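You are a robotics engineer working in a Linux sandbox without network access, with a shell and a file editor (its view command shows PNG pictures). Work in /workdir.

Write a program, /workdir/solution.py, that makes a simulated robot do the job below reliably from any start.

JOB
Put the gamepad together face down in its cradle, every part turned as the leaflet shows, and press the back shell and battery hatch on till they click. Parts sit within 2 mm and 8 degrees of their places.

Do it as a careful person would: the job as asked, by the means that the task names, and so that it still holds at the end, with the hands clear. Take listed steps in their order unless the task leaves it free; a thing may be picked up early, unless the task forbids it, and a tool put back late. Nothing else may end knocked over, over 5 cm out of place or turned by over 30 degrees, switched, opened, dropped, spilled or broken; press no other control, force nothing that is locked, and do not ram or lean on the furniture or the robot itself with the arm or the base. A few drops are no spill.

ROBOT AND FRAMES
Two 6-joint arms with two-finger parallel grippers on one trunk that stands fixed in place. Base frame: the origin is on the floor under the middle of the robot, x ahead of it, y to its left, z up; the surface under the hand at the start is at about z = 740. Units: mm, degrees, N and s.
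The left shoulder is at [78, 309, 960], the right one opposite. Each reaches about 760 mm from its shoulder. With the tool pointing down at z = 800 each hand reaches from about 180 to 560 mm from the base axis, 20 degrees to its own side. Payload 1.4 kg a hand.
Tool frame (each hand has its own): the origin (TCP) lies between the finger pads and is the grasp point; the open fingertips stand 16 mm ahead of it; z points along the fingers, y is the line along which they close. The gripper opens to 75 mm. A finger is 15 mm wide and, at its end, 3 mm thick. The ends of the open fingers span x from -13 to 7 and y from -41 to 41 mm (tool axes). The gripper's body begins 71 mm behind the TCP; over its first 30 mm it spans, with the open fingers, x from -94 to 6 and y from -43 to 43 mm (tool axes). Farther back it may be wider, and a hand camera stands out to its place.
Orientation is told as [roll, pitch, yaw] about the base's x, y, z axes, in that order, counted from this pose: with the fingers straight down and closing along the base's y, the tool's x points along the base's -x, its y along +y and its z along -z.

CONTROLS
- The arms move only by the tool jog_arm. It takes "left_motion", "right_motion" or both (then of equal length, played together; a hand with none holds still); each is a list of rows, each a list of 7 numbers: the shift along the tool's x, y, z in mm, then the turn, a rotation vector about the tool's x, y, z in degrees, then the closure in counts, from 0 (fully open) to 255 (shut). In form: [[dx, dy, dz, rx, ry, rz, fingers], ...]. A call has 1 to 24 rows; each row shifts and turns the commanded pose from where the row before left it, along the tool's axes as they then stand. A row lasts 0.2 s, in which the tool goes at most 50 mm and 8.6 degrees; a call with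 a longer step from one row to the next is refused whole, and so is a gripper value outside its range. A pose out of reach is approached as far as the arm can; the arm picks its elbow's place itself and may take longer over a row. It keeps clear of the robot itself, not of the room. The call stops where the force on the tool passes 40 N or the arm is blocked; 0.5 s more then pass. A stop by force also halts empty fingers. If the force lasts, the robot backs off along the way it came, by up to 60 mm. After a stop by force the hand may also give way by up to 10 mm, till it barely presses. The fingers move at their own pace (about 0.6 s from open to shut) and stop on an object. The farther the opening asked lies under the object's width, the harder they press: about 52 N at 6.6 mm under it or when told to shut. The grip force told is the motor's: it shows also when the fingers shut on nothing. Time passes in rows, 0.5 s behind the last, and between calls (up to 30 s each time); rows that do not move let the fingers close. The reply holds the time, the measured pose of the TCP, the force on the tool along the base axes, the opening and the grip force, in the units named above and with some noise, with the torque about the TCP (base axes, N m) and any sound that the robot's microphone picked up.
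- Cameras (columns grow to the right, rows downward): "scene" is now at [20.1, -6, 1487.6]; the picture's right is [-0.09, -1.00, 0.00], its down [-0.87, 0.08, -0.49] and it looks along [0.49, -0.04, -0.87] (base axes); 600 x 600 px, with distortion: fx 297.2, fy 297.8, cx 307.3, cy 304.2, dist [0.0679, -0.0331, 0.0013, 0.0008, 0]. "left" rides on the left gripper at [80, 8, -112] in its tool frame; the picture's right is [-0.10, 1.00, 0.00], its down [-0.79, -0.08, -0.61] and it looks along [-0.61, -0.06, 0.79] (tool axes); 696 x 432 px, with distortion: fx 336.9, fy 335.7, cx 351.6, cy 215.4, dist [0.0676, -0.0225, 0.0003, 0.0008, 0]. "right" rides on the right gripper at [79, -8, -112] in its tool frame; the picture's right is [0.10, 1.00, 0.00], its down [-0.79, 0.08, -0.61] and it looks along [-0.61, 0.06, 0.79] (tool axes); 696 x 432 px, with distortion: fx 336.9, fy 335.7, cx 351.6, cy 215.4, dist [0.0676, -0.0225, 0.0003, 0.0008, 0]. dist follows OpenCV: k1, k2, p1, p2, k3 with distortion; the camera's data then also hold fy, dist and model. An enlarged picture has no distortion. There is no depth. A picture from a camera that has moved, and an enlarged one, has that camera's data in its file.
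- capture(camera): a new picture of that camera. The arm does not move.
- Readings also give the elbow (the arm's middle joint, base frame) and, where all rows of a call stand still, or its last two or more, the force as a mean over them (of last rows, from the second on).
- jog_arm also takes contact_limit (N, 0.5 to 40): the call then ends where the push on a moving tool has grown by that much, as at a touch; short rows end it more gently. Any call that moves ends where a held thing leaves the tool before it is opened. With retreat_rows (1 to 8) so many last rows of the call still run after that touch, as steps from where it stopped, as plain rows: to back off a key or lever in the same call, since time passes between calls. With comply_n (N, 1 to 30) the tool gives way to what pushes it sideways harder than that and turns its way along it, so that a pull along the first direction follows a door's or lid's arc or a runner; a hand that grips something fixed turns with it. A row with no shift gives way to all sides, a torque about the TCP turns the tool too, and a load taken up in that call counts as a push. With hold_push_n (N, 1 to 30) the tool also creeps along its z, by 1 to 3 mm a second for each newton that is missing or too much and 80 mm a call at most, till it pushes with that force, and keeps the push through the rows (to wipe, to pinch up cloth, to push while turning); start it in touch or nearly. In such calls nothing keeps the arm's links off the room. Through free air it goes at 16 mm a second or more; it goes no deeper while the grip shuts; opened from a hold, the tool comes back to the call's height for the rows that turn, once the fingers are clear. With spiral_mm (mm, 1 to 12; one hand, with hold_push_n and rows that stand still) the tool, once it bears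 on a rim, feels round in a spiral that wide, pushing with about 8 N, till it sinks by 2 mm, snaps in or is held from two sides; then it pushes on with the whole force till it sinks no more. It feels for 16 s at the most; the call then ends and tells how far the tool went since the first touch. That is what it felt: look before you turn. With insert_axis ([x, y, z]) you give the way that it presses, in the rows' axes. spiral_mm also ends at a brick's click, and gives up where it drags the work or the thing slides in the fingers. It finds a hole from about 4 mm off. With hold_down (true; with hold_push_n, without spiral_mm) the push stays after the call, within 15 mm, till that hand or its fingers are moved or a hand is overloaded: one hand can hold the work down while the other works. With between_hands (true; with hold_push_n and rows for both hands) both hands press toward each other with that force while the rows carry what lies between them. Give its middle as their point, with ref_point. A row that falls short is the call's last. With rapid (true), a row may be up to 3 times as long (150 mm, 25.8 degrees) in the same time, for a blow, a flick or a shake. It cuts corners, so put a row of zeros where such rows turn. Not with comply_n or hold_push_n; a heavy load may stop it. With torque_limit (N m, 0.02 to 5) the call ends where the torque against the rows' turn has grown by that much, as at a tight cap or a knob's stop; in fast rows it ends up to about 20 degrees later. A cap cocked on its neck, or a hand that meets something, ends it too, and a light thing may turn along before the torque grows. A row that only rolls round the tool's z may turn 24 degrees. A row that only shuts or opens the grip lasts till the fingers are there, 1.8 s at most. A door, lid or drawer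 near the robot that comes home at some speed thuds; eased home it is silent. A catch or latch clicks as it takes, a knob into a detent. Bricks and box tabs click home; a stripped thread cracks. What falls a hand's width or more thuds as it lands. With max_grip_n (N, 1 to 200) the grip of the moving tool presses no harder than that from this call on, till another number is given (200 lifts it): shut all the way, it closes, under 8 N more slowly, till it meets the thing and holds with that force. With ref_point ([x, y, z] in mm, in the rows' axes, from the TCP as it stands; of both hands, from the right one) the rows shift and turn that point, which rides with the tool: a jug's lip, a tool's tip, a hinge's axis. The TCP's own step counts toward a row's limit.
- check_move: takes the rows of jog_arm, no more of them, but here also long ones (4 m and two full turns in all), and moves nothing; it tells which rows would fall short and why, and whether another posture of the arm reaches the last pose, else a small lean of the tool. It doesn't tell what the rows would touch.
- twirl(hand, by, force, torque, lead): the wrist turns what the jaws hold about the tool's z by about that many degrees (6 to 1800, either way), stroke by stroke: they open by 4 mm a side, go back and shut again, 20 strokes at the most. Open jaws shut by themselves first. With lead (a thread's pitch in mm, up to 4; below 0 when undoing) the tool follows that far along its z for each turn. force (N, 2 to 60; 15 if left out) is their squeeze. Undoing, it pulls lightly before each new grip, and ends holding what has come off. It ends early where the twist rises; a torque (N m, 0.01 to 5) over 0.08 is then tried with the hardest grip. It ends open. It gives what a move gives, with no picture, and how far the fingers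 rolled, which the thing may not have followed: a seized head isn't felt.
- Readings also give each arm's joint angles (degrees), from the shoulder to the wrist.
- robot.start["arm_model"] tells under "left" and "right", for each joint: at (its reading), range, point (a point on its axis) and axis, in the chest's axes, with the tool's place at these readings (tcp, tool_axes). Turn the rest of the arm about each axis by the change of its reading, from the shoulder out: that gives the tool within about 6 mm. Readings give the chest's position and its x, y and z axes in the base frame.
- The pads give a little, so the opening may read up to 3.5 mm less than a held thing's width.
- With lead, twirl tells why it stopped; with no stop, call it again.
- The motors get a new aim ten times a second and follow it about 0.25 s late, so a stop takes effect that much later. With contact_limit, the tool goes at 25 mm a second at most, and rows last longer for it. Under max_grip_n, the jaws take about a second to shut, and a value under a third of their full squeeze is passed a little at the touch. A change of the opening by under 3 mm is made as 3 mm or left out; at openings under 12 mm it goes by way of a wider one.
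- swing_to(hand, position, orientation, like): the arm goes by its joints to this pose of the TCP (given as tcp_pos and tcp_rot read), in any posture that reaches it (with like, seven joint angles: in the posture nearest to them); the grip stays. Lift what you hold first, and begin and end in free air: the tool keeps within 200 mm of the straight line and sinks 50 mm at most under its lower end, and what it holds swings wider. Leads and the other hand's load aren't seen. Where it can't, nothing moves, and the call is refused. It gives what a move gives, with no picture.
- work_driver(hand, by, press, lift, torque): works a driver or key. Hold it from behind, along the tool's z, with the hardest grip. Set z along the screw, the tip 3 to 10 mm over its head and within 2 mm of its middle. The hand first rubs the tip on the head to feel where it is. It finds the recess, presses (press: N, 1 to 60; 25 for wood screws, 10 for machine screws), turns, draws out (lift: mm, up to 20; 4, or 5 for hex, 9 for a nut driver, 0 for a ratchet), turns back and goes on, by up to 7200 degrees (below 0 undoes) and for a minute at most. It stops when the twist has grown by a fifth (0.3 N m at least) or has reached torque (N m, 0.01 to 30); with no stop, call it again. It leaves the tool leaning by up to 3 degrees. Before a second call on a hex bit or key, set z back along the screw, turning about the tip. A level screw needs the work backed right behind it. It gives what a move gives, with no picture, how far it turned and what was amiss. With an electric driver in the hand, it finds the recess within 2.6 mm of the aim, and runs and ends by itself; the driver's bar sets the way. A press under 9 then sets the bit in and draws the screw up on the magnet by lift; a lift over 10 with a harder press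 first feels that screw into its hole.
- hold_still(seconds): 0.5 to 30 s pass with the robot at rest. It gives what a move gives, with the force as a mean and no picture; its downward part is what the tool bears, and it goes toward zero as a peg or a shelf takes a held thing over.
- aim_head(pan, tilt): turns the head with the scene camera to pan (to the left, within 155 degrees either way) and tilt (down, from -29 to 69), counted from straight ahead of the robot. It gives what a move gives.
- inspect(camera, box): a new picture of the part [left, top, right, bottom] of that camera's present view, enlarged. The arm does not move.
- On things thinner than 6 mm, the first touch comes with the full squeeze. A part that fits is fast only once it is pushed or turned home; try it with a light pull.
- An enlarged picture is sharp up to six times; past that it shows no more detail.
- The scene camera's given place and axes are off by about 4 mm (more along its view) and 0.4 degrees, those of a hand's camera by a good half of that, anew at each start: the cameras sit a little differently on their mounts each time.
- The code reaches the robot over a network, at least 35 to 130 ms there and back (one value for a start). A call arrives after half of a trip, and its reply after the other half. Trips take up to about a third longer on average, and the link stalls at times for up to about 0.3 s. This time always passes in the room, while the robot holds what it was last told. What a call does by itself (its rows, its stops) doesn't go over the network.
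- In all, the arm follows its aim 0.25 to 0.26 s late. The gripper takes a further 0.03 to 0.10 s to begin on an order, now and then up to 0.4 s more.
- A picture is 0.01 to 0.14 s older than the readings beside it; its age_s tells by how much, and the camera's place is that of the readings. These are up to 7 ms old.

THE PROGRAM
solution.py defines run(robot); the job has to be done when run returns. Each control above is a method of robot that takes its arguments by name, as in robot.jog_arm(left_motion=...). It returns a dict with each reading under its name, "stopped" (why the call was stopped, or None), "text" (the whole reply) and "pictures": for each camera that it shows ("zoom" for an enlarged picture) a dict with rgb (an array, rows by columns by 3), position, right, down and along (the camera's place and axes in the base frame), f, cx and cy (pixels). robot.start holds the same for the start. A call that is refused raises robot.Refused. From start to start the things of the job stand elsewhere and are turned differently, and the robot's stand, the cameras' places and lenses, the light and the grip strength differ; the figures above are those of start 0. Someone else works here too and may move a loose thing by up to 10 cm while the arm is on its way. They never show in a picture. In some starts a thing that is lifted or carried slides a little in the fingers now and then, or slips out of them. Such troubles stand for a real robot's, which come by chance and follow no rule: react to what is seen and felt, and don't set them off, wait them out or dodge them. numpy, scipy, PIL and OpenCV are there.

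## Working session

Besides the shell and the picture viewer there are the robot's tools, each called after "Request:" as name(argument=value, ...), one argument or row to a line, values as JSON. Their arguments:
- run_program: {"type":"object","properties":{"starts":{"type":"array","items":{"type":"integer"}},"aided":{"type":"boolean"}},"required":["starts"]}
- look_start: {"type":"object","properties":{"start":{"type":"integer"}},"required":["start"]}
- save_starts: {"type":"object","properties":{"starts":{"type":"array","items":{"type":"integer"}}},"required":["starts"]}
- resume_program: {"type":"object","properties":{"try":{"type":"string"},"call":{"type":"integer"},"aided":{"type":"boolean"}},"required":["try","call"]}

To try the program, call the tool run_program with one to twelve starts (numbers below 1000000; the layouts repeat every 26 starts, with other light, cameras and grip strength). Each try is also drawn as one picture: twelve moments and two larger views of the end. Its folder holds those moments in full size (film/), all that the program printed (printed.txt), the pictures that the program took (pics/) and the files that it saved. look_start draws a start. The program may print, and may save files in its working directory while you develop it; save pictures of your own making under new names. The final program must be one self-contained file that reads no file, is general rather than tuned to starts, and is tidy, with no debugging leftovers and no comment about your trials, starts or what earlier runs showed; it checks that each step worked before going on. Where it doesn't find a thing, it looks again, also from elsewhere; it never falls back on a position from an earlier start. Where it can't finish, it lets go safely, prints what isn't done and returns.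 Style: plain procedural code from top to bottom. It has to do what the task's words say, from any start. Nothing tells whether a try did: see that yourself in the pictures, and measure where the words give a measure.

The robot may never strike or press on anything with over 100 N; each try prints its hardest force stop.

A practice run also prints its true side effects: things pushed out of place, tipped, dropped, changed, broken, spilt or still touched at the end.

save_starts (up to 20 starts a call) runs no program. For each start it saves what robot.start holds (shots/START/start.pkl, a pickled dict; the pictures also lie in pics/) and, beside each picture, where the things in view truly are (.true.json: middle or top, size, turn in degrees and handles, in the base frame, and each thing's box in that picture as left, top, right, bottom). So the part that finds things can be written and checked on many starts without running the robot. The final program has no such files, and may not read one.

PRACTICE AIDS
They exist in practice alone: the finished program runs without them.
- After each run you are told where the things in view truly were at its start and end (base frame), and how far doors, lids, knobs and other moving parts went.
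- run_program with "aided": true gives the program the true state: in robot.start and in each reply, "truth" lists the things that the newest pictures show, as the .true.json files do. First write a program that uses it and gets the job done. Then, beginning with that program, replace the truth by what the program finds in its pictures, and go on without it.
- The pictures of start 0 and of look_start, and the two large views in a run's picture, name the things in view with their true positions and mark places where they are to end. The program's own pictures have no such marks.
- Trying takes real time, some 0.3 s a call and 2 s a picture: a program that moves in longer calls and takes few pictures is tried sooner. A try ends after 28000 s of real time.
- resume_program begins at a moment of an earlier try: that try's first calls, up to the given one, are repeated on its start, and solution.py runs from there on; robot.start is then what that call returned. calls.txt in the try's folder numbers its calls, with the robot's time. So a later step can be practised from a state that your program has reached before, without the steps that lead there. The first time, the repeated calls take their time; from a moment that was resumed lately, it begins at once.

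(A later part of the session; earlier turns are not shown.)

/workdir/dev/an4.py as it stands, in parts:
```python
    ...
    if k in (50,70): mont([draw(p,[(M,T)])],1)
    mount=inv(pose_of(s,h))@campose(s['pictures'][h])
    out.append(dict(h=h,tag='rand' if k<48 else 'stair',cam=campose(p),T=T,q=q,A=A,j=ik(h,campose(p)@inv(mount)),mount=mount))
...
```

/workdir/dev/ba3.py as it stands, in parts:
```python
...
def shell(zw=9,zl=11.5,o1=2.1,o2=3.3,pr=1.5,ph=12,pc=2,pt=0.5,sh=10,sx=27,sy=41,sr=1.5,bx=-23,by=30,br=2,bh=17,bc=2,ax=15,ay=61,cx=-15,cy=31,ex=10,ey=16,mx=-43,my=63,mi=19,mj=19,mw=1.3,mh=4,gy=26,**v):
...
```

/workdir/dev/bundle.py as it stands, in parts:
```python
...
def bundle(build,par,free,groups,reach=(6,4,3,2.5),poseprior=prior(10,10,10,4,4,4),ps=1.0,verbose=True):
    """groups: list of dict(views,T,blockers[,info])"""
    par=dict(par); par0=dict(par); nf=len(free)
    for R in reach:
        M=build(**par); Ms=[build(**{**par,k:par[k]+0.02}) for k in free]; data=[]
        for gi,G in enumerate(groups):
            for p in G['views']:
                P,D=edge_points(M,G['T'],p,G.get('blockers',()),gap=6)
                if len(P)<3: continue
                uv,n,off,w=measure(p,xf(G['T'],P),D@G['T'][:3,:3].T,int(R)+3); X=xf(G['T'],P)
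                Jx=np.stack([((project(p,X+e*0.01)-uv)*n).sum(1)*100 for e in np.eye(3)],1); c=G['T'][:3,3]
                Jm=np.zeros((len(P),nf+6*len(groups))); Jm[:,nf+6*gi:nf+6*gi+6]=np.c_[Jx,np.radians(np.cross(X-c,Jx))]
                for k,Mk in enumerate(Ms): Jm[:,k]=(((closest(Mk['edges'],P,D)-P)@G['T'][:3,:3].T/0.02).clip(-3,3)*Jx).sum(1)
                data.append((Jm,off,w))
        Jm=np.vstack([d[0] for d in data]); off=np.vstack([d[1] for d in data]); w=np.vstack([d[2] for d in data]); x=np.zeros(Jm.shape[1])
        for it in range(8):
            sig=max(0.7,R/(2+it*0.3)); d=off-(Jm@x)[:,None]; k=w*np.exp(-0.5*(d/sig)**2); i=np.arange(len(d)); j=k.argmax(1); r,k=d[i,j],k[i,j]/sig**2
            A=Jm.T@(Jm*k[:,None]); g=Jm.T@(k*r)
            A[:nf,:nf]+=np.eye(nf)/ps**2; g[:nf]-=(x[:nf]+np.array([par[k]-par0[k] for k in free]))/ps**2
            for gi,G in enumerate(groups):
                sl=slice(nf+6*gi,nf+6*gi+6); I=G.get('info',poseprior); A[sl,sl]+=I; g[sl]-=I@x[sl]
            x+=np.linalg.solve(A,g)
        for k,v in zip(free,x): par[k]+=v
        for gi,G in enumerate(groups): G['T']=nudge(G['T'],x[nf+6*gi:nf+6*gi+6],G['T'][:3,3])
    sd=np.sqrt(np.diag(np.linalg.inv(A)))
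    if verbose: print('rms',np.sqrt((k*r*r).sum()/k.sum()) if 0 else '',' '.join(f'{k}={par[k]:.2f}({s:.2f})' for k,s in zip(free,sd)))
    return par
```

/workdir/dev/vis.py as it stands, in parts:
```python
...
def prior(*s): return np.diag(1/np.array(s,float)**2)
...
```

View /workdir/pics/m.png

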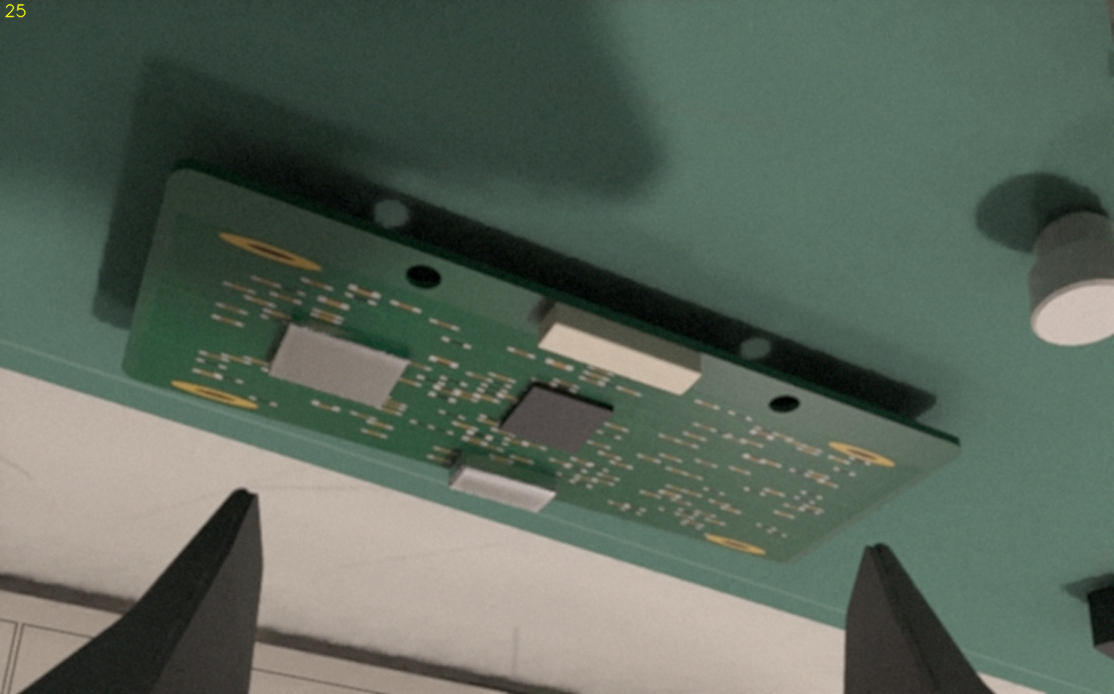

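```bash
mkdir -p /workdir/src; cd /workdir/src; cat > a_geometry.py <<'EOF'
"""Assemble the gamepad in its cradle, in the leaflet's order.

Parts are found by fitting shape models to the edges in camera pictures. Each arm is first
calibrated on the front shell. Every part is then picked up, measured in the fingers against the
shell, lowered into its place and checked there. Units are mm and degrees; poses are 4x4 matrices.
"""
import itertools

import cv2
import numpy as np
from scipy.optimize import least_squares
from scipy.spatial import ConvexHull
from scipy.spatial.transform import Rotation


# ---------------------------------------------------------------- geometry

def spin(axis, angle):
    """Rotation (or an array of them) about axis 0, 1 or 2."""
    c, s = np.cos(np.radians(angle)), np.sin(np.radians(angle))
    i, j = (axis + 1) % 3, (axis + 2) % 3
    R = np.zeros(np.shape(angle) + (3, 3))
    R[..., axis, axis], R[..., i, i], R[..., j, j], R[..., i, j], R[..., j, i] = 1, c, c, -s, s
    return R


def frame(R, p=(0, 0, 0)):
    T = np.zeros(np.shape(R)[:-2] + (4, 4))
    T[..., :3, :3], T[..., :3, 3], T[..., 3, 3] = R, p, 1
    return T


def at(x=0, y=0, z=0, yaw=0):
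    return frame(spin(2, yaw), (x, y, z))


def inv(T):
    return np.linalg.inv(T)


def carry(T, points):
    return np.asarray(points, float) @ T[:3, :3].T + T[:3, 3]


def norm(v):
    return np.linalg.norm(v, axis=-1)


def rotation(vector):
    return Rotation.from_rotvec(vector, degrees=True).as_matrix()


def rotvec(R):
    return Rotation.from_matrix(R).as_rotvec(degrees=True)


def shifted(T, change):
    """T moved by change[:3] and turned about its own origin by change[3:], both in world axes."""
    return frame(rotation(change[3:]) @ T[:3, :3], T[:3, 3] + change[:3])


def offset(T, origin):
    """The change that `shifted` needs to make T from origin."""
    return np.r_[T[:3, 3] - origin[:3, 3], rotvec(T[:3, :3] @ origin[:3, :3].T)]


def raised(T, height):
    return at(z=height) @ T


EOF
cat > b_arm.py <<'EOF'
# ---------------------------------------------------------------- arms

SIDE = {'left': 1, 'right': -1}
DOWN = np.diag([-1., 1, -1])
LOWEST = np.array([-148, -88, 16, -88, 2, -118.])
HIGHEST = np.array([148, 118, 175, 88, 178, 118.])
UPPER_ARM, FOREARM, WRIST_DROP, WRIST_TO_TCP = 264, (245, 0, 60), (0, 0, -74), (-44, 0, -166.3)
ARMS = {}


class Failure(Exception):
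    """A step that did not work."""


def chain(hand, q):
    """Tool pose at joint angles q, with a point on each joint's axis and that axis."""
    base = spin(2, q[0])
    first = np.array([60, 300. * SIDE[hand], 960])
    shoulder = first + base @ [20, 0, 0]
    elbow = shoulder + base @ spin(1, q[1]) @ [0, 0, UPPER_ARM]
    fourth = elbow + base @ spin(1, q[1] + q[2] - 90) @ FOREARM
    link = base @ spin(1, q[1] + q[2] + q[3] - 180)
    wrist = fourth + link @ WRIST_DROP
    R = link @ spin(0, 90 - q[4]) @ spin(2, -q[5])
    points = np.array([first, shoulder, elbow, fourth, wrist, wrist])
    axes = np.array([[0, 0, 1], base[:, 1], base[:, 1], base[:, 1], -link[:, 0], -R[:, 2]])
    return frame(R @ DOWN, wrist + R @ WRIST_TO_TCP), points, axes


def forward(hand, q):
    return chain(hand, q)[0]


def inverse(hand, T):
    """Joint angles for a tool pose (or an array of them); NaN where the arm is too short."""
    R = T[..., :3, :3] @ DOWN
    wrist = T[..., :3, 3] - R @ WRIST_TO_TCP - [60, 300 * SIDE[hand], 960]
    pan = np.degrees(np.arctan2(wrist[..., 1], wrist[..., 0]))
    R = spin(2, -pan) @ R
    lean = np.degrees(np.arctan2(R[..., 0, 2], R[..., 2, 2]))
    R = spin(1, -lean) @ R
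    roll = np.degrees(np.arctan2(-R[..., 1, 2], R[..., 2, 2]))
    twist = np.degrees(np.arctan2(R[..., 0, 1], R[..., 0, 0]))
    drop = spin(1, lean) @ WRIST_DROP
    out, up = norm(wrist[..., :2]) - 20 - drop[..., 0], wrist[..., 2] - drop[..., 2]
    fore = norm(FOREARM)
    cosine = (out ** 2 + up ** 2 - UPPER_ARM ** 2 - fore ** 2) / (2 * UPPER_ARM * fore)
    bend = np.arccos(np.where(abs(cosine) < 1, cosine, np.nan))
    shoulder = np.degrees(np.arctan2(out, up) - np.arctan2(fore * np.sin(bend), UPPER_ARM + fore * np.cos(bend)))
    elbow = np.degrees(bend + np.arctan2(FOREARM[2], FOREARM[0]))
    return np.stack([pan, shoulder, elbow, lean + 180 - shoulder - elbow, 90 - roll, twist], -1)


def leeway(q):
    """Degrees left to the nearest joint limit; negative out of reach."""
    return np.nan_to_num(np.minimum(q - LOWEST, HIGHEST - q).min(-1), nan=-99)


def jacobian(hand, q, point):
    """Shift of a point that rides on the tool, and turn of the tool, per degree of each joint."""
    _, points, axes = chain(hand, q)
    return np.vstack([np.radians(np.cross(axes, point - points)).T, axes.T])


def load(hand, q):
    """Rough torque of the arm's own weight on each joint, N m."""
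    T, points, axes = chain(hand, q)
    centres = np.vstack([points[0], (points[1:4] + points[2:5]) / 2, points[4], carry(T, [-40, 0, -100])])
    masses = np.triu(np.tile([0, 1.47, 0.98, 0.47, 0.4, 0.7], (6, 1)))
    moment = masses @ centres - masses.sum(1)[:, None] * points
    return (axes * np.cross(moment, [0, 0, -9.81e-3])).sum(1)


def tool(point, yaw, pitch):
    """Tool pose with the fingers down, turned by yaw and leaning forward by pitch."""
    return frame(spin(2, yaw) @ spin(1, -pitch) @ DOWN, point)


def read_pose(reply, hand):
    R = Rotation.from_euler('xyz', reply[hand + '_tcp_rot'], degrees=True).as_matrix()
    return frame(R @ DOWN, reply[hand + '_tcp_pos'])


def told_camera(picture):
    u, _, vt = np.linalg.svd(np.c_[picture['right'], picture['down'], picture['along']])
    return frame(u @ vt, picture['position'])


# The motors' readings differ from the true pose. The correction holds: each joint's offset, its
# backlash and its give under load, a shift of the arm's base, and the error of the camera's mount.
OFFSET, BACKLASH, GIVE, BASE, MOUNT = slice(0, 6), slice(6, 12), slice(12, 18), slice(18, 21), slice(21, 27)
USUAL_CORRECTION = np.r_[np.zeros(6), 0.15, 0.02, 0.02, 0.02, 0.05, 0.05, np.zeros(15)]
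CORRECTION_SPREAD = np.r_[np.full(6, 2.5), np.full(6, 0.05), 0.01, 0.03, 0.03, 0.3, 0.3, 0.1,
                          6, 6, 2, 2.5, 2.5, 2.5, 0.25, 0.25, 0.25]


def start_arms(robot):
    for hand in SIDE:
        T = read_pose(robot.start, hand)
        ARMS[hand] = dict(aim=T, q=inverse(hand, T), lash=np.zeros(6), trim=np.zeros((2, 6)), closure=0,
                          opening=robot.start[hand + '_grip_width'], correction=USUAL_CORRECTION.copy(),
                          mount=inv(T) @ told_camera(robot.start['pictures'][hand]), held=None)


def track(hand, T):
    """Take over a reading; 'lash' tells against which side of its backlash each joint lies."""
    arm, q = ARMS[hand], inverse(hand, T)
    if not np.isnan(q).any():
        arm['lash'] = np.clip(arm['lash'] + (q - arm['q']) / 0.15, -1, 1)
        arm['q'] = q


def corrected(hand, q, lash, correction):
    true = q + correction[OFFSET] - correction[BACKLASH] * lash + correction[GIVE] * load(hand, q)
    return at(*correction[BASE]) @ forward(hand, true)


def tool_pose(hand):
    arm = ARMS[hand]
    return corrected(hand, arm['q'], arm['lash'], arm['correction'])


def mount(hand):
    return shifted(ARMS[hand]['mount'], ARMS[hand]['correction'][MOUNT])


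def joints_for(hand, T):
    """Motor angles that bring the tool truly to T (or to an array of poses), but for the load."""
    correction = ARMS[hand]['correction']
    return inverse(hand, at(*-correction[BASE]) @ T) - correction[OFFSET]


def exact_joints(hand, T):
    arm, q = ARMS[hand], joints_for(hand, T)
    if leeway(q) < 0:
        raise Failure('a pose is out of reach')
    q = q - arm['correction'][GIVE] * load(hand, q)
    return q + arm['correction'][BACKLASH] * np.clip(arm['lash'] + (q - arm['q']) / 0.15, -1, 1)


def command(robot, hand, aims, **options):
    """Send joint commands as rows, rounded as the robot rounds them. Tells whether all of them ran."""
    arm = ARMS[hand]
    for first in range(0, len(aims), 24):
        rows = []
        for q in aims[first:first + 24]:
            step = inv(arm['aim']) @ forward(hand, np.clip(q, LOWEST, HIGHEST))
            shift, turn = step[:3, 3].round(1), rotvec(step[:3, :3]).round(2)
            arm['aim'] = arm['aim'] @ frame(rotation(turn), shift)
            rows.append([*shift.tolist(), *turn.tolist(), arm['closure']])
        reply = arm['reply'] = getattr(robot, 'jog_arm')(**{hand + '_motion': rows}, **options)
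        track(hand, read_pose(reply, hand))
        arm['opening'] = reply[hand + '_grip_width']
        if reply['stopped'] or 'out of reach' in reply['text']:
            arm['aim'] = read_pose(reply, hand)
            return False
    return True


def in_rows(hand, aims):
    """Fill in commands so that no step is longer than a row may be."""
    rows, last = [], inverse(hand, ARMS[hand]['aim'])
    for q in aims:
        change = offset(forward(hand, q), forward(hand, last))
        count = int(max(norm(change[:3]) / 47, norm(change[3:]) / 8.1)) + 1
        rows += list(np.linspace(last, q, count + 1)[1:])
        last = q
    return rows


def friction(hand, q, way):
    """How far each joint's command must lead it when it moves that way (+1 or -1)."""
    width = np.array([0.3, 0.42, 0.68, 0.45, 0.7, 0.6]) + [0, 0.09, 0, 0.3, 0, 0] * abs(load(hand, q))
    return way * width + np.where(way > 0, *ARMS[hand]['trim'])


def follow(robot, hand, path, learn=True):
    """Take the motors through a list of joint angles, leading each by its friction."""
    arm = ARMS[hand]
    aims, way, turned = [], np.zeros(6), arm['q'].copy()
    aim = inverse(hand, arm['aim'])
    for q in path:
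        moved = (abs(q - turned) > 0.08) | (way * (q - turned) > 0)
        way, turned = np.where(moved, np.sign(q - turned), way), np.where(moved, q, turned)
        aim = np.where(moved, q + friction(hand, q, way), aim)
        aims.append(aim)
    before = arm['q']
    if not command(robot, hand, in_rows(hand, aims + [aim])):
        raise Failure('the arm was stopped')
    if learn:
        miss = np.clip(path[-1] - arm['q'], -0.5, 0.5) * (way * (arm['q'] - before) > 1)
        arm['trim'] += 0.2 * miss * [way > 0, way < 0]


def glide(robot, hand, goals, pace=15, learn=True):
    """Move the tool in straight lines through poses, `pace` mm a row."""
    path, T = [], tool_pose(hand)
    for goal in goals:
        change = offset(goal, T)
        count = int(max(norm(change[:3]) / pace, norm(change[3:]) / 5)) + 1
        path += [exact_joints(hand, shifted(T, change * k / count)) for k in range(1, count + 1)]
        T = goal
    follow(robot, hand, path, learn)


def inch(robot, hand, point, change, weights):
    """Make a small move of a point on the tool with as few joints as will do, since each joint that
    starts to slip adds scatter. Tells whether any move was worth making."""
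    arm = ARMS[hand]
    J, wish = jacobian(hand, arm['q'], point) * weights[:, None], change * weights
    scatter = (J ** 2).sum(0) * np.array([0.15, 0.08, 0.12, 0.09, 0.09, 0.1]) ** 2
    least, steps = wish @ wish, None
    for used in map(np.array, itertools.product((0, 1), repeat=6)):
        K = J * used
        dq = np.linalg.solve(K.T @ K + 0.01 * np.eye(6), K.T @ wish)
        cost = ((wish - K @ dq) ** 2).sum() + scatter @ used + 0.01 * dq @ dq
        if cost < least - 1e-6:
            least, steps = cost, dq
    if steps is None:
        return False
    way, aim = np.sign(steps), inverse(hand, arm['aim'])
    goal = arm['q'] + steps + arm['correction'][BACKLASH] * (way - arm['lash']) * abs(way)
    ahead = np.maximum(way * (goal + friction(hand, goal, way) - aim), 0.7 * abs(steps))
    count = int(norm(change[:3]) / 2) + 2
    rest = ahead * np.minimum(abs(steps) / np.maximum(ahead, 1e-6), 1)
    aims = [aim + way * (ahead - rest * (1 - k / count)) for k in range(1, count + 1)]
    if not command(robot, hand, in_rows(hand, aims + aims[-1:])):
        raise Failure('the arm was stopped')
    return True


def set_fingers(robot, hand, opening, rows=1, **options):
    ARMS[hand]['closure'] = int(np.clip(round(255 * (1 - opening / 75)), 0, 255))
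    command(robot, hand, [inverse(hand, ARMS[hand]['aim'])] * rows, **options)


EOF
cat > c_shapes.py <<'EOF'
# ---------------------------------------------------------------- shape models

def level(outline, z):
    return np.c_[outline, np.full(len(outline), float(z))]


def circle(x, y, radius, count=32):
    angles = np.arange(count) * 2 * np.pi / count
    return np.c_[x + radius * np.cos(angles), y + radius * np.sin(angles)]


def rectangle(x, y, length, width, radius=0):
    arc = np.linspace(0, np.pi / 2, 5 if radius else 1)
    corners = [np.c_[x + i * (length / 2 - radius) + radius * np.cos(arc + k * np.pi / 2),
                     y + j * (width / 2 - radius) + radius * np.sin(arc + k * np.pi / 2)]
               for k, (i, j) in enumerate(((1, 1), (-1, 1), (-1, -1), (1, -1)))]
    return np.vstack(corners)


def cross(x, y, reach, half):
    arm = np.array([(half, -half), (reach, -half), (reach, half)])
    return np.vstack([arm @ spin(2, 90 * k)[:2, :2].T for k in range(4)]) + [x, y]


def inset(outline, distance):
    along = np.roll(outline, -1, 0) - outline
    normal = along[:, ::-1] * [-1, 1] / norm(along)[:, None]
    mitre = normal + np.roll(normal, 1, 0)
    return outline + distance * mitre / (mitre * normal).sum(1)[:, None]


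def solid(points, colour=None, drawn=True):
    """A convex piece. An edge is: its ends, its two faces' normals, whether it is a crease, and how
    deep it lies in a hole."""
    points = np.asarray(points, float)
    hull, edges = ConvexHull(points), []
    for i, (corners, neighbours) in enumerate(zip(hull.simplices, hull.neighbors)):
        for k, j in enumerate(neighbours):
            a, b = hull.equations[i, :3], hull.equations[j, :3]
            if drawn and i < j and a @ b < 0.99999:
                edges.append(np.r_[points[corners[k - 1]], points[corners[k - 2]], a, b, a @ b < 0.6, 0])
    unique = np.unique(hull.equations.round(3), axis=0, return_index=True)[1]
    return dict(points=points[hull.vertices], planes=hull.equations[unique], edges=np.reshape(edges, (-1, 14)),
                faces=points[hull.simplices], normals=hull.equations[:, :3], colour=colour)


def prism(outline, bottom, top, colour=None, drawn=True):
    return solid(np.vstack([level(outline, bottom), level(outline, top)]), colour, drawn)


def lathe(x, y, profile, count=32):
    return np.vstack([level(circle(x, y, radius, count), z) for radius, z in profile])


def line(points, normal=(0, 0, 1), closed=True, sunk=0):
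    """Edges drawn on a face."""
    edges = np.c_[points, np.roll(points, -1, 0), np.tile(np.r_[normal, normal, 1, sunk], (len(points), 1))]
    return edges if closed else edges[:-1]


def shape(solids, lines=(), holes=()):
    points = np.vstack([s['points'] for s in solids])
    return dict(solids=solids, points=points, edges=np.vstack([s['edges'] for s in solids] + list(lines)),
                holes=[np.float32(hole) for hole in holes], planes=np.vstack([s['planes'] for s in solids]),
                first=np.cumsum([0] + [len(s['planes']) for s in solids[:-1]]), radius=norm(points).max())


def distance(model, points):
    """Roughly how far points lie outside a model; negative inside."""
    heights = np.float32(points) @ np.float32(model['planes'][:, :3].T) + np.float32(model['planes'][:, 3])
    return np.maximum.reduceat(heights, model['first'], axis=-1).min(-1)


def hidden(model, points, eye, shrink=0.12):
    """Which points the model hides from the eye."""
    planes = np.float32(model['planes'])
    a = np.float32(points) @ planes[:, :3].T + planes[:, 3] + np.float32(shrink)
    b = planes[:, :3] @ np.float32(eye) + planes[:, 3] + np.float32(shrink)
    crossing = a / (a - b + np.float32(1e-9))
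    enters = np.maximum.reduceat(np.where(a > 0, np.where(b > 0, 2, crossing), 0), model['first'], axis=1)
    leaves = np.minimum.reduceat(np.where((a <= 0) & (b > 0), crossing, 1), model['first'], axis=1)
    return (enters < leaves).any(1)


EOF
cat > d_shell.py <<'EOF'
# The front shell's frame: x toward the shoulder buttons, y to the left, z up from its inner face.
HALF_OUTLINE = np.array([
    (32.1, 26), (32, 45), (31.9, 56), (29.8, 64), (27.4, 67.9), (23.4, 72.6), (18.4, 75.5), (10.7, 78.1), (2, 79.8),
    (-12, 81.3), (-24, 82.4), (-33, 82.9), (-42, 82.7), (-54, 81.5), (-60.6, 79.5), (-67.1, 75.3), (-69.8, 71.3),
    (-71.4, 64.5), (-71.1, 60), (-68.3, 53.4), (-64.5, 49.5), (-57, 45.5), (-50, 42.2), (-41, 38.2), (-37, 35),
    (-34.1, 29.9), (-33.1, 22.5)])
OUTLINE = np.vstack([HALF_OUTLINE, HALF_OUTLINE[::-1] * [1, -1]])
BUTTON_HOLES = [(13, 46), (0, 59), (0, 33), (-13, 46)]
PINS = [(15, 61, 1.6, 12), (-15, 31, 1.6, 12), (10, 16, 1.6, 12), (27.5, 41, 1.6, 10), (-24.5, 30, 2, 18.4)]


def front_shell(walls=True):
    holes = [circle(x, y, 5.45) for x, y in BUTTON_HOLES + [(9, 0)]]
    holes += [rectangle(-6, 11, 5.5, 12.55), rectangle(-6, -11, 5.5, 12.55), cross(0, -46, 13.26, 4.58)]
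    lines = [line(level(hole, 0)) for hole in holes] + [line(level(hole, -3), sunk=3) for hole in holes]
    lines += [line(level(circle(x, y, radius), 0)) for x, y in BUTTON_HOLES for radius in (6.77, 7.54)]
    solids, lip, inner = [], inset(OUTLINE, 2.43), inset(OUTLINE, 3.95)
    for i in range(len(OUTLINE)):
        k = [i, (i + 1) % len(OUTLINE)]
        if OUTLINE[k, 0].min() > 31 and OUTLINE[k, 1].prod() > 0:
            continue
        solids += [prism(np.vstack([OUTLINE[k], inner[k]]), -3, 9, drawn=False),
                   prism(np.vstack([lip[k], inner[k]]), 8, 11.45, drawn=False)]
        if walls:
            rims = ((OUTLINE, 9), (lip, 9), (lip, 11.45), (inner, 11.45), (inner, 0))
            lines += [line(level(rim[k], z), closed=False) for rim, z in rims]
    for side in (1, -1):
        for x, y, radius, height in PINS:
            profile = [(radius, -0.5), (radius, height - 2), (0.6, height)]
            solids.append(solid(lathe(x, side * y, profile, 12), drawn=walls))
        a, b = rectangle(-43, side * 63, 18.7, 18.7), rectangle(-43, side * 63, 21.4, 21.4)
        solids += [prism(np.vstack([a[[i, i - 1]], b[[i, i - 1]]]), -0.5, 3.5, drawn=False) for i in range(4)]
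        lines += [line(level(rim, 0)) for rim in (a, b)]
    model = shape(solids, lines, holes)
    model['edges'] = model['edges'][model['edges'][:, [2, 5]].max(1) != -0.5]
    return model


SHELL, SHELL_HOLES = front_shell(), front_shell(walls=False)


EOF
cat > f_vision.py <<'EOF'
# ---------------------------------------------------------------- pictures and fitting

def project(view, points):
    local = (np.atleast_2d(points) - view['pose'][:3, 3]) @ view['pose'][:3, :3]
    return local[:, :2] / np.maximum(local[:, 2:], 1) * view['f'] + view['centre']


def rays(view, pixels):
    x = (np.atleast_2d(pixels) - view['centre']) / view['f']
    return np.c_[x, np.ones(len(x))] @ view['pose'][:3, :3].T


def on_level(view, pixels, z):
    d = rays(view, pixels)
    return view['pose'][:3, 3] + d * (z - view['pose'][2, 3]) / d[:, 2:]


def snap(robot, camera, points, margin=0):
    """An enlarged picture that holds these points with a margin in mm round them."""
    lens = robot.start['pictures'][camera]
    pose = tool_pose(camera) @ mount(camera) if camera in SIDE else STATION['head']
    local = carry(inv(pose), np.atleast_2d(points))
    x = local[:, :2] / np.maximum(local[:, 2:], 20)
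    pixels = x * (1 + lens['dist'][0] * np.minimum((x ** 2).sum(1), 1))[:, None] * lens['f'] + [lens['cx'], lens['cy']]
    size = np.array(lens['rgb'].shape[1::-1])
    span = np.ptp(pixels, axis=0) + 2 * margin * lens['f'] / max(local[:, 2].mean(), 20)
    span = size * np.clip((span / size).max(), 1 / 6, 0.8)
    corner = np.clip((pixels.min(0) + pixels.max(0) - span) / 2, 0, size - span)
    picture = robot.inspect(camera=camera, box=[int(v) for v in np.r_[corner, corner + span]])['pictures']['zoom']
    view = dict(camera=camera, pose=told_camera(picture), f=picture['f'], size=size, blockers=[],
                centre=np.array([picture['cx'], picture['cy']]), rgb=np.asarray(picture['rgb']))
    if camera in SIDE:
        arm = ARMS[camera]
        track(camera, view['pose'] @ inv(arm['mount']))
        view.update(q=arm['q'], lash=arm['lash'], pose=tool_pose(camera) @ mount(camera), opening=arm['opening'],
                    blockers=gripper_at(tool_pose(camera), arm['opening']))
    return view


def smooth(view):
    if 'smooth' not in view:
        view['smooth'] = cv2.GaussianBlur(np.float32(view['rgb']), (0, 0), 0.9)
    return view['smooth']


def sample(image, pixels):
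    pixels = np.float32(pixels).reshape(len(pixels), -1, 2)
    return cv2.remap(image, pixels, None, cv2.INTER_LINEAR, borderMode=cv2.BORDER_REPLICATE)


def in_sight(model, T, view, points, others):
    """Which points of a model show in the picture."""
    pixels = project(view, carry(T, points))
    seen = ((pixels > 3) & (pixels < view['size'] - 4)).all(1)
    eye = view['pose'][:3, 3]
    for body, pose, shrink in [(model, T, 0.12)] + [(body, pose, -0.5) for body, pose in view['blockers'] + list(others)]:
        toward, aside = T[:3, 3] - eye, pose[:3, 3] - eye
        if seen.any() and norm(np.cross(toward / norm(toward), aside)) < 1.3 * (model['radius'] + body['radius']):
            back = inv(pose)
            seen[seen] = ~hidden(body, carry(back @ T, points[seen]), carry(back, eye), shrink)
    return seen


def edge_points(model, T, view, others=(), gap=6, most=500):
    """Points along the model's visible edges, and the edges' directions, in the model's frame."""
    eye, edges = carry(inv(T), view['pose'][:3, 3]), model['edges']
    sight = eye - edges[:, :3]
    first, second = (sight * edges[:, 6:9]).sum(1) > 0, (sight * edges[:, 9:12]).sum(1) > 0
    edges = edges[(first != second) | (first & (edges[:, 12] > 0))]
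    a, b = project(view, carry(T, edges[:, :3])), project(view, carry(T, edges[:, 3:6]))
    inside = (np.maximum(a, b) > 0).all(1) & (np.minimum(a, b) < view['size']).all(1)
    edges, lengths = edges[inside], np.minimum(norm(a - b)[inside], 2000)
    ends = np.cumsum(lengths)
    gap = max(gap, lengths.sum() / most / 2)
    marks = np.arange(gap / 2, lengths.sum(), gap)
    k = np.searchsorted(ends, marks)
    edges, along = edges[k], edges[k, 3:6] - edges[k, :3]
    points = edges[:, 3:6] - along * ((ends[k] - marks) / lengths[k])[:, None]
    seen = in_sight(model, T, view, points, others)
    for i in np.nonzero(seen & (edges[:, 13] > 0))[0]:
        mouth = points[i] + (eye - points[i]) * edges[i, 13] / (eye[2] - points[i, 2])
        seen[i] = any(cv2.pointPolygonTest(hole, (mouth[0], mouth[1]), True) > 0.3 for hole in model['holes'])
    return points[seen], (along / norm(along)[:, None])[seen]


def edge_normals(view, points, directions):
    pixels = project(view, points)
    along = project(view, points + 0.1 * directions) - pixels
    return pixels, along[:, ::-1] * [1, -1] / (norm(along)[:, None] + 1e-9)


def find_edges(view, pixels, normals, reach):
    """Where the picture has edges across each point's normal, and how clear they are (0 to 1)."""
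    steps = np.arange(-reach - 1, reach + 2)[None, :, None] * normals[:, None]
    profile = sum(sample(smooth(view), (pixels + k * normals[:, ::-1] * [1, -1])[:, None] + steps) for k in (-2, 0, 2)) / 3
    slope = norm(profile[:, 2:] - profile[:, :-2]) / 2
    a, b, c = slope[:, :-2], slope[:, 1:-1], slope[:, 2:]
    peak = (b > a) & (b >= c)
    contrast = np.maximum(b - 0.4 * np.median(slope) - 0.2, 0) / (profile[:, 2:-2].mean(2) + 25)
    places = np.arange(1 - reach, reach) + peak * 0.5 * (a - c) / np.minimum(a - 2 * b + c, -1e-6)
    return places, peak * contrast / (contrast + 0.035)


def belief(*spreads):
    """Information matrix from the standard deviations of x, y, z and the three turns."""
    return np.diag(1 / np.array(spreads, float) ** 2)


def fit(model, T, views, prior, others=(), reaches=(10, 5, 2.5), expected=None, gap=6):
    """Refine a pose on the pictures' edges. Gives the pose, the share of the model's edges that the
    pictures bear out, and the information matrix."""
    expected = T if expected is None else expected
    for reach in reaches:
        found = []
        for view in views:
            points, directions = edge_points(model, T, view, others, gap)
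            if len(points) > 5:
                pixels, normals = edge_normals(view, carry(T, points), directions @ T[:3, :3].T)
                found.append((view, points, pixels, normals, *find_edges(view, pixels, normals, int(reach) + 3)))
        if not found:
            return expected, 0, prior
        for spread in np.maximum(reach / np.array([2, 2.5, 3.2, 4]), 0.8):
            information, pull, support = prior.copy(), -prior @ offset(T, expected), []
            for view, points, pixels, normals, places, clarity in found:
                world = carry(T, points)
                now, R = project(view, world), view['pose'][:3, :3]
                depth = (world - view['pose'][:3, 3]) @ R[:, 2]
                slope = np.c_[normals * view['f'], -((now - view['centre']) * normals).sum(1)] @ R.T / depth[:, None]
                J = np.c_[slope, np.radians(np.cross(world - T[:3, 3], slope))]
                misses = places - ((now - pixels) * normals).sum(1)[:, None]
                weights = clarity * np.exp(-0.5 * (misses / spread) ** 2)
                best = np.arange(len(points)), weights.argmax(1)
                weight = 0.5 * weights[best] / spread ** 2
                information += J.T @ (J * weight[:, None])
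                pull += J.T @ (weight * misses[best])
                support.append((clarity * np.exp(-0.5 * (misses / 1.3) ** 2)).max(1))
            T = shifted(T, np.linalg.solve(information, pull))
    return T, np.concatenate(support).mean(), information


def edge_map(view, scale):
    """Edge direction (as a doubled angle) and clarity for each pixel of a reduced picture."""
    if ('edges', scale) not in view:
        image = cv2.resize(np.log(smooth(view) + 25), None, fx=1 / scale, fy=1 / scale, interpolation=cv2.INTER_AREA)
        gx, gy = cv2.Sobel(image, -1, 1, 0) / 8, cv2.Sobel(image, -1, 0, 1) / 8
        xx, yy, xy = (gx * gx).sum(2), (gy * gy).sum(2), (gx * gy).sum(2)
        size = np.sqrt(xx + yy) + 1e-6
        view['edges', scale] = np.dstack([xx - yy, 2 * xy]) / (size * (size + 0.08))[..., None]
    return view['edges', scale]


def slide(model, T, view, reach, others=(), scale=2):
    """Shift a pose across the picture, by up to `reach` mm, to where its edges match best."""
    points, directions = edge_points(model, T, view, others, gap=2 * scale, most=120)
    if len(points) < 6:
        return T, 0
    eye = view['pose'][:3, 3]
    r = int(reach * view['f'] / norm(T[:3, 3] - eye) / scale) + 1
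    field = cv2.copyMakeBorder(edge_map(view, scale), *[r + 2] * 4, cv2.BORDER_CONSTANT)
    pixels, normals = edge_normals(view, carry(T, points), directions @ T[:3, :3].T)
    doubled = np.c_[normals[:, 0] ** 2 - normals[:, 1] ** 2, 2 * normals[:, 0] * normals[:, 1]].astype(np.float32)
    corners = np.round((pixels + 0.5) / scale - 0.5).astype(int) + 2
    votes = sum(field[v:v + 2 * r + 1, u:u + 2 * r + 1] @ d for (u, v), d in zip(corners, doubled)) / len(points)
    v, u = np.unravel_index(votes.argmax(), votes.shape)
    middle = pixels.mean(0)
    a, b = rays(view, [middle, middle + scale * np.array([u - r, v - r])])
    R = rotation(np.degrees(np.cross(a, b)) / norm(a) / norm(b))
    return frame(R, eye - R @ eye) @ T, votes[v, u]


EOF
```

```text
(no output)
```

```bash
cd /workdir/src; cat > e_hand.py <<'EOF'
def finger(side):
    tip = [(7, 0, 16), (7, 2.5, 16), (-2, 0, 16), (-2, 2.5, 16)]
    knee = [(7, 0, -12), (7, 7.2, -12), (-29, 0, -12), (-29, 4, -12)]
    root = [(7, 0, -62), (7, 30, -62), (-90, 0, -62), (-90, 8, -62)]
    return shape([solid(np.array(tip + knee) * [1, side, 1]), solid(np.array(knee + root) * [1, side, 1])])


FINGERS = {side: finger(side) for side in (1, -1)}
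PALM = shape([prism(rectangle(-44, 0, 102, 100), -110, -62)])


def gripper_at(T, opening):
    return [(FINGERS[side], T @ at(y=side * opening / 2)) for side in (1, -1)] + [(PALM, T)]


EOF
cat > g_station.py <<'EOF'
# ---------------------------------------------------------------- work station and calibration

TABLE, MAT, PLATE = 740, 750, 760
STATION = {}


def park(robot, hand):
    """Take a hand up and out to its side, clear of the head camera's view."""
    arm = ARMS[hand]
    goal = inverse(hand, tool([200, 560 * SIDE[hand], 930], 60 * SIDE[hand], 0))
    if abs(goal - arm['q']).max() > 5:
        follow(robot, hand, list(np.linspace(arm['q'], goal, 14)[1:]))


def find_shell(robot):
    """The front shell is the largest pale thing on the green mat."""
    STATION['head'] = told_camera(robot.start['pictures']['scene'])
    view = snap(robot, 'scene', level(rectangle(450, 0, 500, 1000), MAT))
    r, g, b = np.moveaxis(smooth(view), 2, 0)
    green = cv2.morphologyEx(np.uint8((g > 1.15 * r + 2) & (b > r) & (b < 1.1 * g)), cv2.MORPH_OPEN, np.ones((3, 3)))
    outline = max(cv2.findContours(green, cv2.RETR_EXTERNAL, cv2.CHAIN_APPROX_SIMPLE)[0], key=cv2.contourArea)
    mat = cv2.fillPoly(np.zeros_like(green), [cv2.convexHull(outline)], 1) > 0
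    pale = mat & (r > 0.85 * g) & (g > 1.1 * np.median(g[mat]))
    _, _, stats, centres = cv2.connectedComponentsWithStats(np.uint8(pale))
    middle = on_level(view, centres[1 + stats[1:, cv2.CC_STAT_AREA].argmax()], PLATE)[0]
    view = snap(robot, 'scene', middle, 125)
    tries = [slide(SHELL, at(*middle, yaw) @ at(x=14), view, 20) for yaw in range(-20, 21, 4)]
    T = max(tries, key=lambda t: t[1])[0]
    T = at(*on_level(view, project(view, T[:3, 3]), PLATE)[0], rotvec(T[:3, :3])[2])
    prior = belief(5, 5, 0.01, 0.01, 0.01, 3)
    T, _, _ = fit(SHELL_HOLES, T, [view], prior, reaches=(6, 3))
    T, support, _ = fit(SHELL, T, [view], prior, reaches=(2.5, 2))
    STATION['cradle'] = STATION['shell'] = T
    return support


def viewpoint(point, yaw, pitch, range_, rise=20):
    """The tool pose from which the hand's camera sees a point `rise` degrees over its axis."""
    T = tool([0, 0, 0], yaw, pitch)
    angle = np.radians(37.6 - rise)
    T[:3, 3] = point - carry(T, [80 - range_ * np.sin(angle), 0, range_ * np.cos(angle) - 112])
    return T


def locate_shell(view, guess, doubt):
    """The empty shell's pose in a picture, from a guess that may be `doubt` mm off."""
    prior = belief(doubt, doubt, doubt, *[doubt / 3] * 3)
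    sight = guess[:3, 3] - view['pose'][:3, 3]
    turns = np.arange(-6, 7, 3) if doubt > 6 else [0]
    starts = [slide(SHELL, shifted(guess, np.r_[0, 0, 0, turn * sight / norm(sight)]), view, 3 * doubt) for turn in turns]
    best = guess, 0, prior
    for T, _ in sorted(starts, key=lambda s: -s[1])[:2]:
        T, _, _ = fit(SHELL_HOLES, T, [view], prior, reaches=(10, 6, 3))
        best = max(best, fit(SHELL, T, [view], prior, reaches=(4, 2.5)), key=lambda f: f[1])
    return best


def solve_correction(hand, sightings):
    """The arm's correction that best explains where its camera saw the shell."""
    arm = ARMS[hand]

    def misfit(correction):
        camera = shifted(arm['mount'], correction[MOUNT])
        errors = [weight @ offset(corrected(hand, q, lash, correction) @ camera @ seen, STATION['cradle'])
                  for q, lash, seen, weight in sightings]
        return np.r_[np.ravel(errors), (correction - arm['usual']) / arm['spread']]

    result = least_squares(misfit, arm['correction'], loss='soft_l1', f_scale=2, x_scale=arm['spread'], max_nfev=20)
    arm['correction'] = result.x
    return result.fun[:6 * len(sightings)].reshape(-1, 6)


def calibrate(robot, hand):
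    """Look at the shell from several sides to learn how the arm's readings are off."""
    arm, sightings = ARMS[hand], []
    arm['usual'], arm['spread'] = USUAL_CORRECTION.copy(), CORRECTION_SPREAD.copy()
    middle = carry(STATION['cradle'], [-15, 0, 0])
    bearing = np.degrees(np.arctan2(middle[1] - 300 * SIDE[hand], middle[0] - 60))
    for yaw, pitch, roll, range_ in ((0, 10, 0, 250), (45, 0, 0, 230), (80, 15, 0, 210), (30, 25, -20, 220),
                                     (0, 35, 0, 230), (-30, 25, 20, 220), (-80, 15, 0, 210), (-45, 0, 0, 230),
                                     (0, 20, 0, 200)):
        for ease in np.linspace(0, 1, 11):
            T = viewpoint(middle, bearing + yaw * (1 - ease), pitch + (30 - pitch) * ease, range_)
            pivot = at(*middle, bearing + yaw * (1 - ease))
            T = pivot @ frame(spin(0, roll)) @ inv(pivot) @ T
            if leeway(joints_for(hand, T)) > 6:
                break
        else:
            continue
        goal = exact_joints(hand, T)
        follow(robot, hand, list(np.linspace(arm['q'], goal, int(abs(goal - arm['q']).max() / 6) + 3)[1:]))
        view = snap(robot, hand, carry(STATION['cradle'], level(OUTLINE, 5)), 25 if len(sightings) < 2 else 5)
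        T, support, information = locate_shell(view, STATION['cradle'], (12, 7, 4)[min(len(sightings), 2)])
        note('calibration', hand, view=view, items=[(SHELL, T)], support=support, off=offset(T, STATION['cradle']))
        if support > 0.4:
            spread = inv(information) + inv(belief(0.4, 0.4, 0.4, 0.1, 0.1, 0.1))
            sightings.append((view['q'], view['lash'], inv(view['pose']) @ T, np.linalg.cholesky(inv(spread)).T))
            errors = solve_correction(hand, sightings)
    note('calibrated', hand, correction=arm['correction'], rms=errors.std(0))
    if len(sightings) < 5:
        raise Failure('the shell was not seen well enough to calibrate the arm')


EOF
cat > ../dev/hook.py <<'EOF'
# ---- development hook
import pickle, time, traceback
np.set_printoptions(precision=2, suppress=True, linewidth=220)
VIEWS = []; T0 = time.time(); NOTES = []; CALLS = [0]
def plain(view):
    v = {k: view[k] for k in ('camera', 'pose', 'f', 'size', 'centre', 'q', 'lash', 'opening', 'n', 'tool', 'call') if k in view}
    return v
def fmt(v):
    if isinstance(v, np.ndarray) and v.shape == (4, 4): return fmt(np.r_[v[:3, 3], rotvec(v[:3, :3])])
    if isinstance(v, np.ndarray): return '[' + ' '.join(f'{x:.2f}'.rstrip('0').rstrip('.') for x in v.ravel()) + ']'
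    if isinstance(v, (float, np.floating)): return f'{v:.2f}'
    return str(v)
def note(*words, view=None, items=(), **kw):
    names = {id(m): n for n, m in MODEL_NAMES().items()}
    if view is not None and 'n' in view: NOTES.append((view['n'], words, [(names.get(id(m)), T) for m, T in items]))
    print(f"c{CALLS[0]}", *map(fmt, words), *([f"#{view['n']}"] if view is not None and 'n' in view else []), *[f'{k}={fmt(v)}' for k, v in kw.items()], flush=True)
def MODEL_NAMES():
    out = {'shell': SHELL, 'holes': SHELL_HOLES}
    for n, k in globals().get('KINDS', {}).items(): out[n] = k['model']
    return out
_snap = snap
def snap(robot, camera, *a, **kw):
    view = _snap(robot, camera, *a, **kw); view['n'] = len(VIEWS); view['call'] = CALLS[0]
    if camera in SIDE: view['tool'] = tool_pose(camera)
    VIEWS.append(plain(view)); return view
class Counted:
    def __init__(self, robot): self._r = robot; self.start = robot.start; self.Refused = robot.Refused; self.truth = []; self.log = []
    def __getattr__(self, name):
        def call(**kw):
            r = getattr(self._r, name)(**kw); CALLS[0] += 1
            if 'truth' in r: self.truth.append((CALLS[0], r['truth']))
            if r.get('stopped'): print('STOPPED', r['stopped'])
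            return r
        return call
_run = run
def run(robot):
    robot = Counted(robot)
    try: _run(robot)
    except Exception: traceback.print_exc(file=__import__('sys').stdout)
    finally:
        print('real', round(time.time() - T0), 'cpu', round(time.process_time()))
        pickle.dump(dict(views=VIEWS, notes=NOTES, truth=robot.truth, arms={h: {k: v for k, v in a.items() if k not in ('reply', 'held')} for h, a in ARMS.items()},
                         station={k: v for k, v in STATION.items() if isinstance(v, np.ndarray)}), open('log.pkl', 'wb'))
EOF
cat > ../dev/build.sh <<'EOF'
#!/bin/bash
# usage: build.sh [extra.py]  -> solution.py with development hook ; lib.py for offline use
cd /workdir
(echo "import os; os.environ['OMP_NUM_THREADS']=os.environ['OPENBLAS_NUM_THREADS']='1'"; cat src/*.py $1 dev/hook.py) > solution.py
(cat src/*.py; echo "def note(*a,**k): pass") > dev/lib.py
python3 -c "import ast;ast.parse(open('solution.py').read())"
EOF
chmod +x ../dev/build.sh
cat > ../dev/t12.py <<'EOF'
def jmove(robot,hand,T):
    goal=exact_joints(hand,T); q=ARMS[hand]['q']; path=list(np.linspace(q,goal,int(abs(goal-q).max()/6)+4)[1:])
    low=min(T[2,3],tool_pose(hand)[2,3])
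    for p in path[:-1]:
        while forward(hand,p)[2,3]<low+15: p[1]-=0.5
    follow(robot,hand,path)
def run(robot):
    start_arms(robot)
    for hand in SIDE: park(robot,hand)
    print('shell',find_shell(robot),fmt(STATION['cradle']))
    for hand in SIDE:
        calibrate(robot,hand)
        jmove(robot,hand,tool([330,330*SIDE[hand],900],0,10))
        for o in (75,45,25,10,0):
            set_fingers(robot,hand,o,3); T=tool_pose(hand)
            for m in (o/2+5,75):
                note('fingers',o,ARMS[hand]['opening'],view=snap(robot,hand,carry(T,[0,0,5 if m<70 else -20]),m*0.65))
        set_fingers(robot,hand,75,3)
        park(robot,hand)
EOF
../dev/build.sh dev/t12.py
```

```text
(no output)
```

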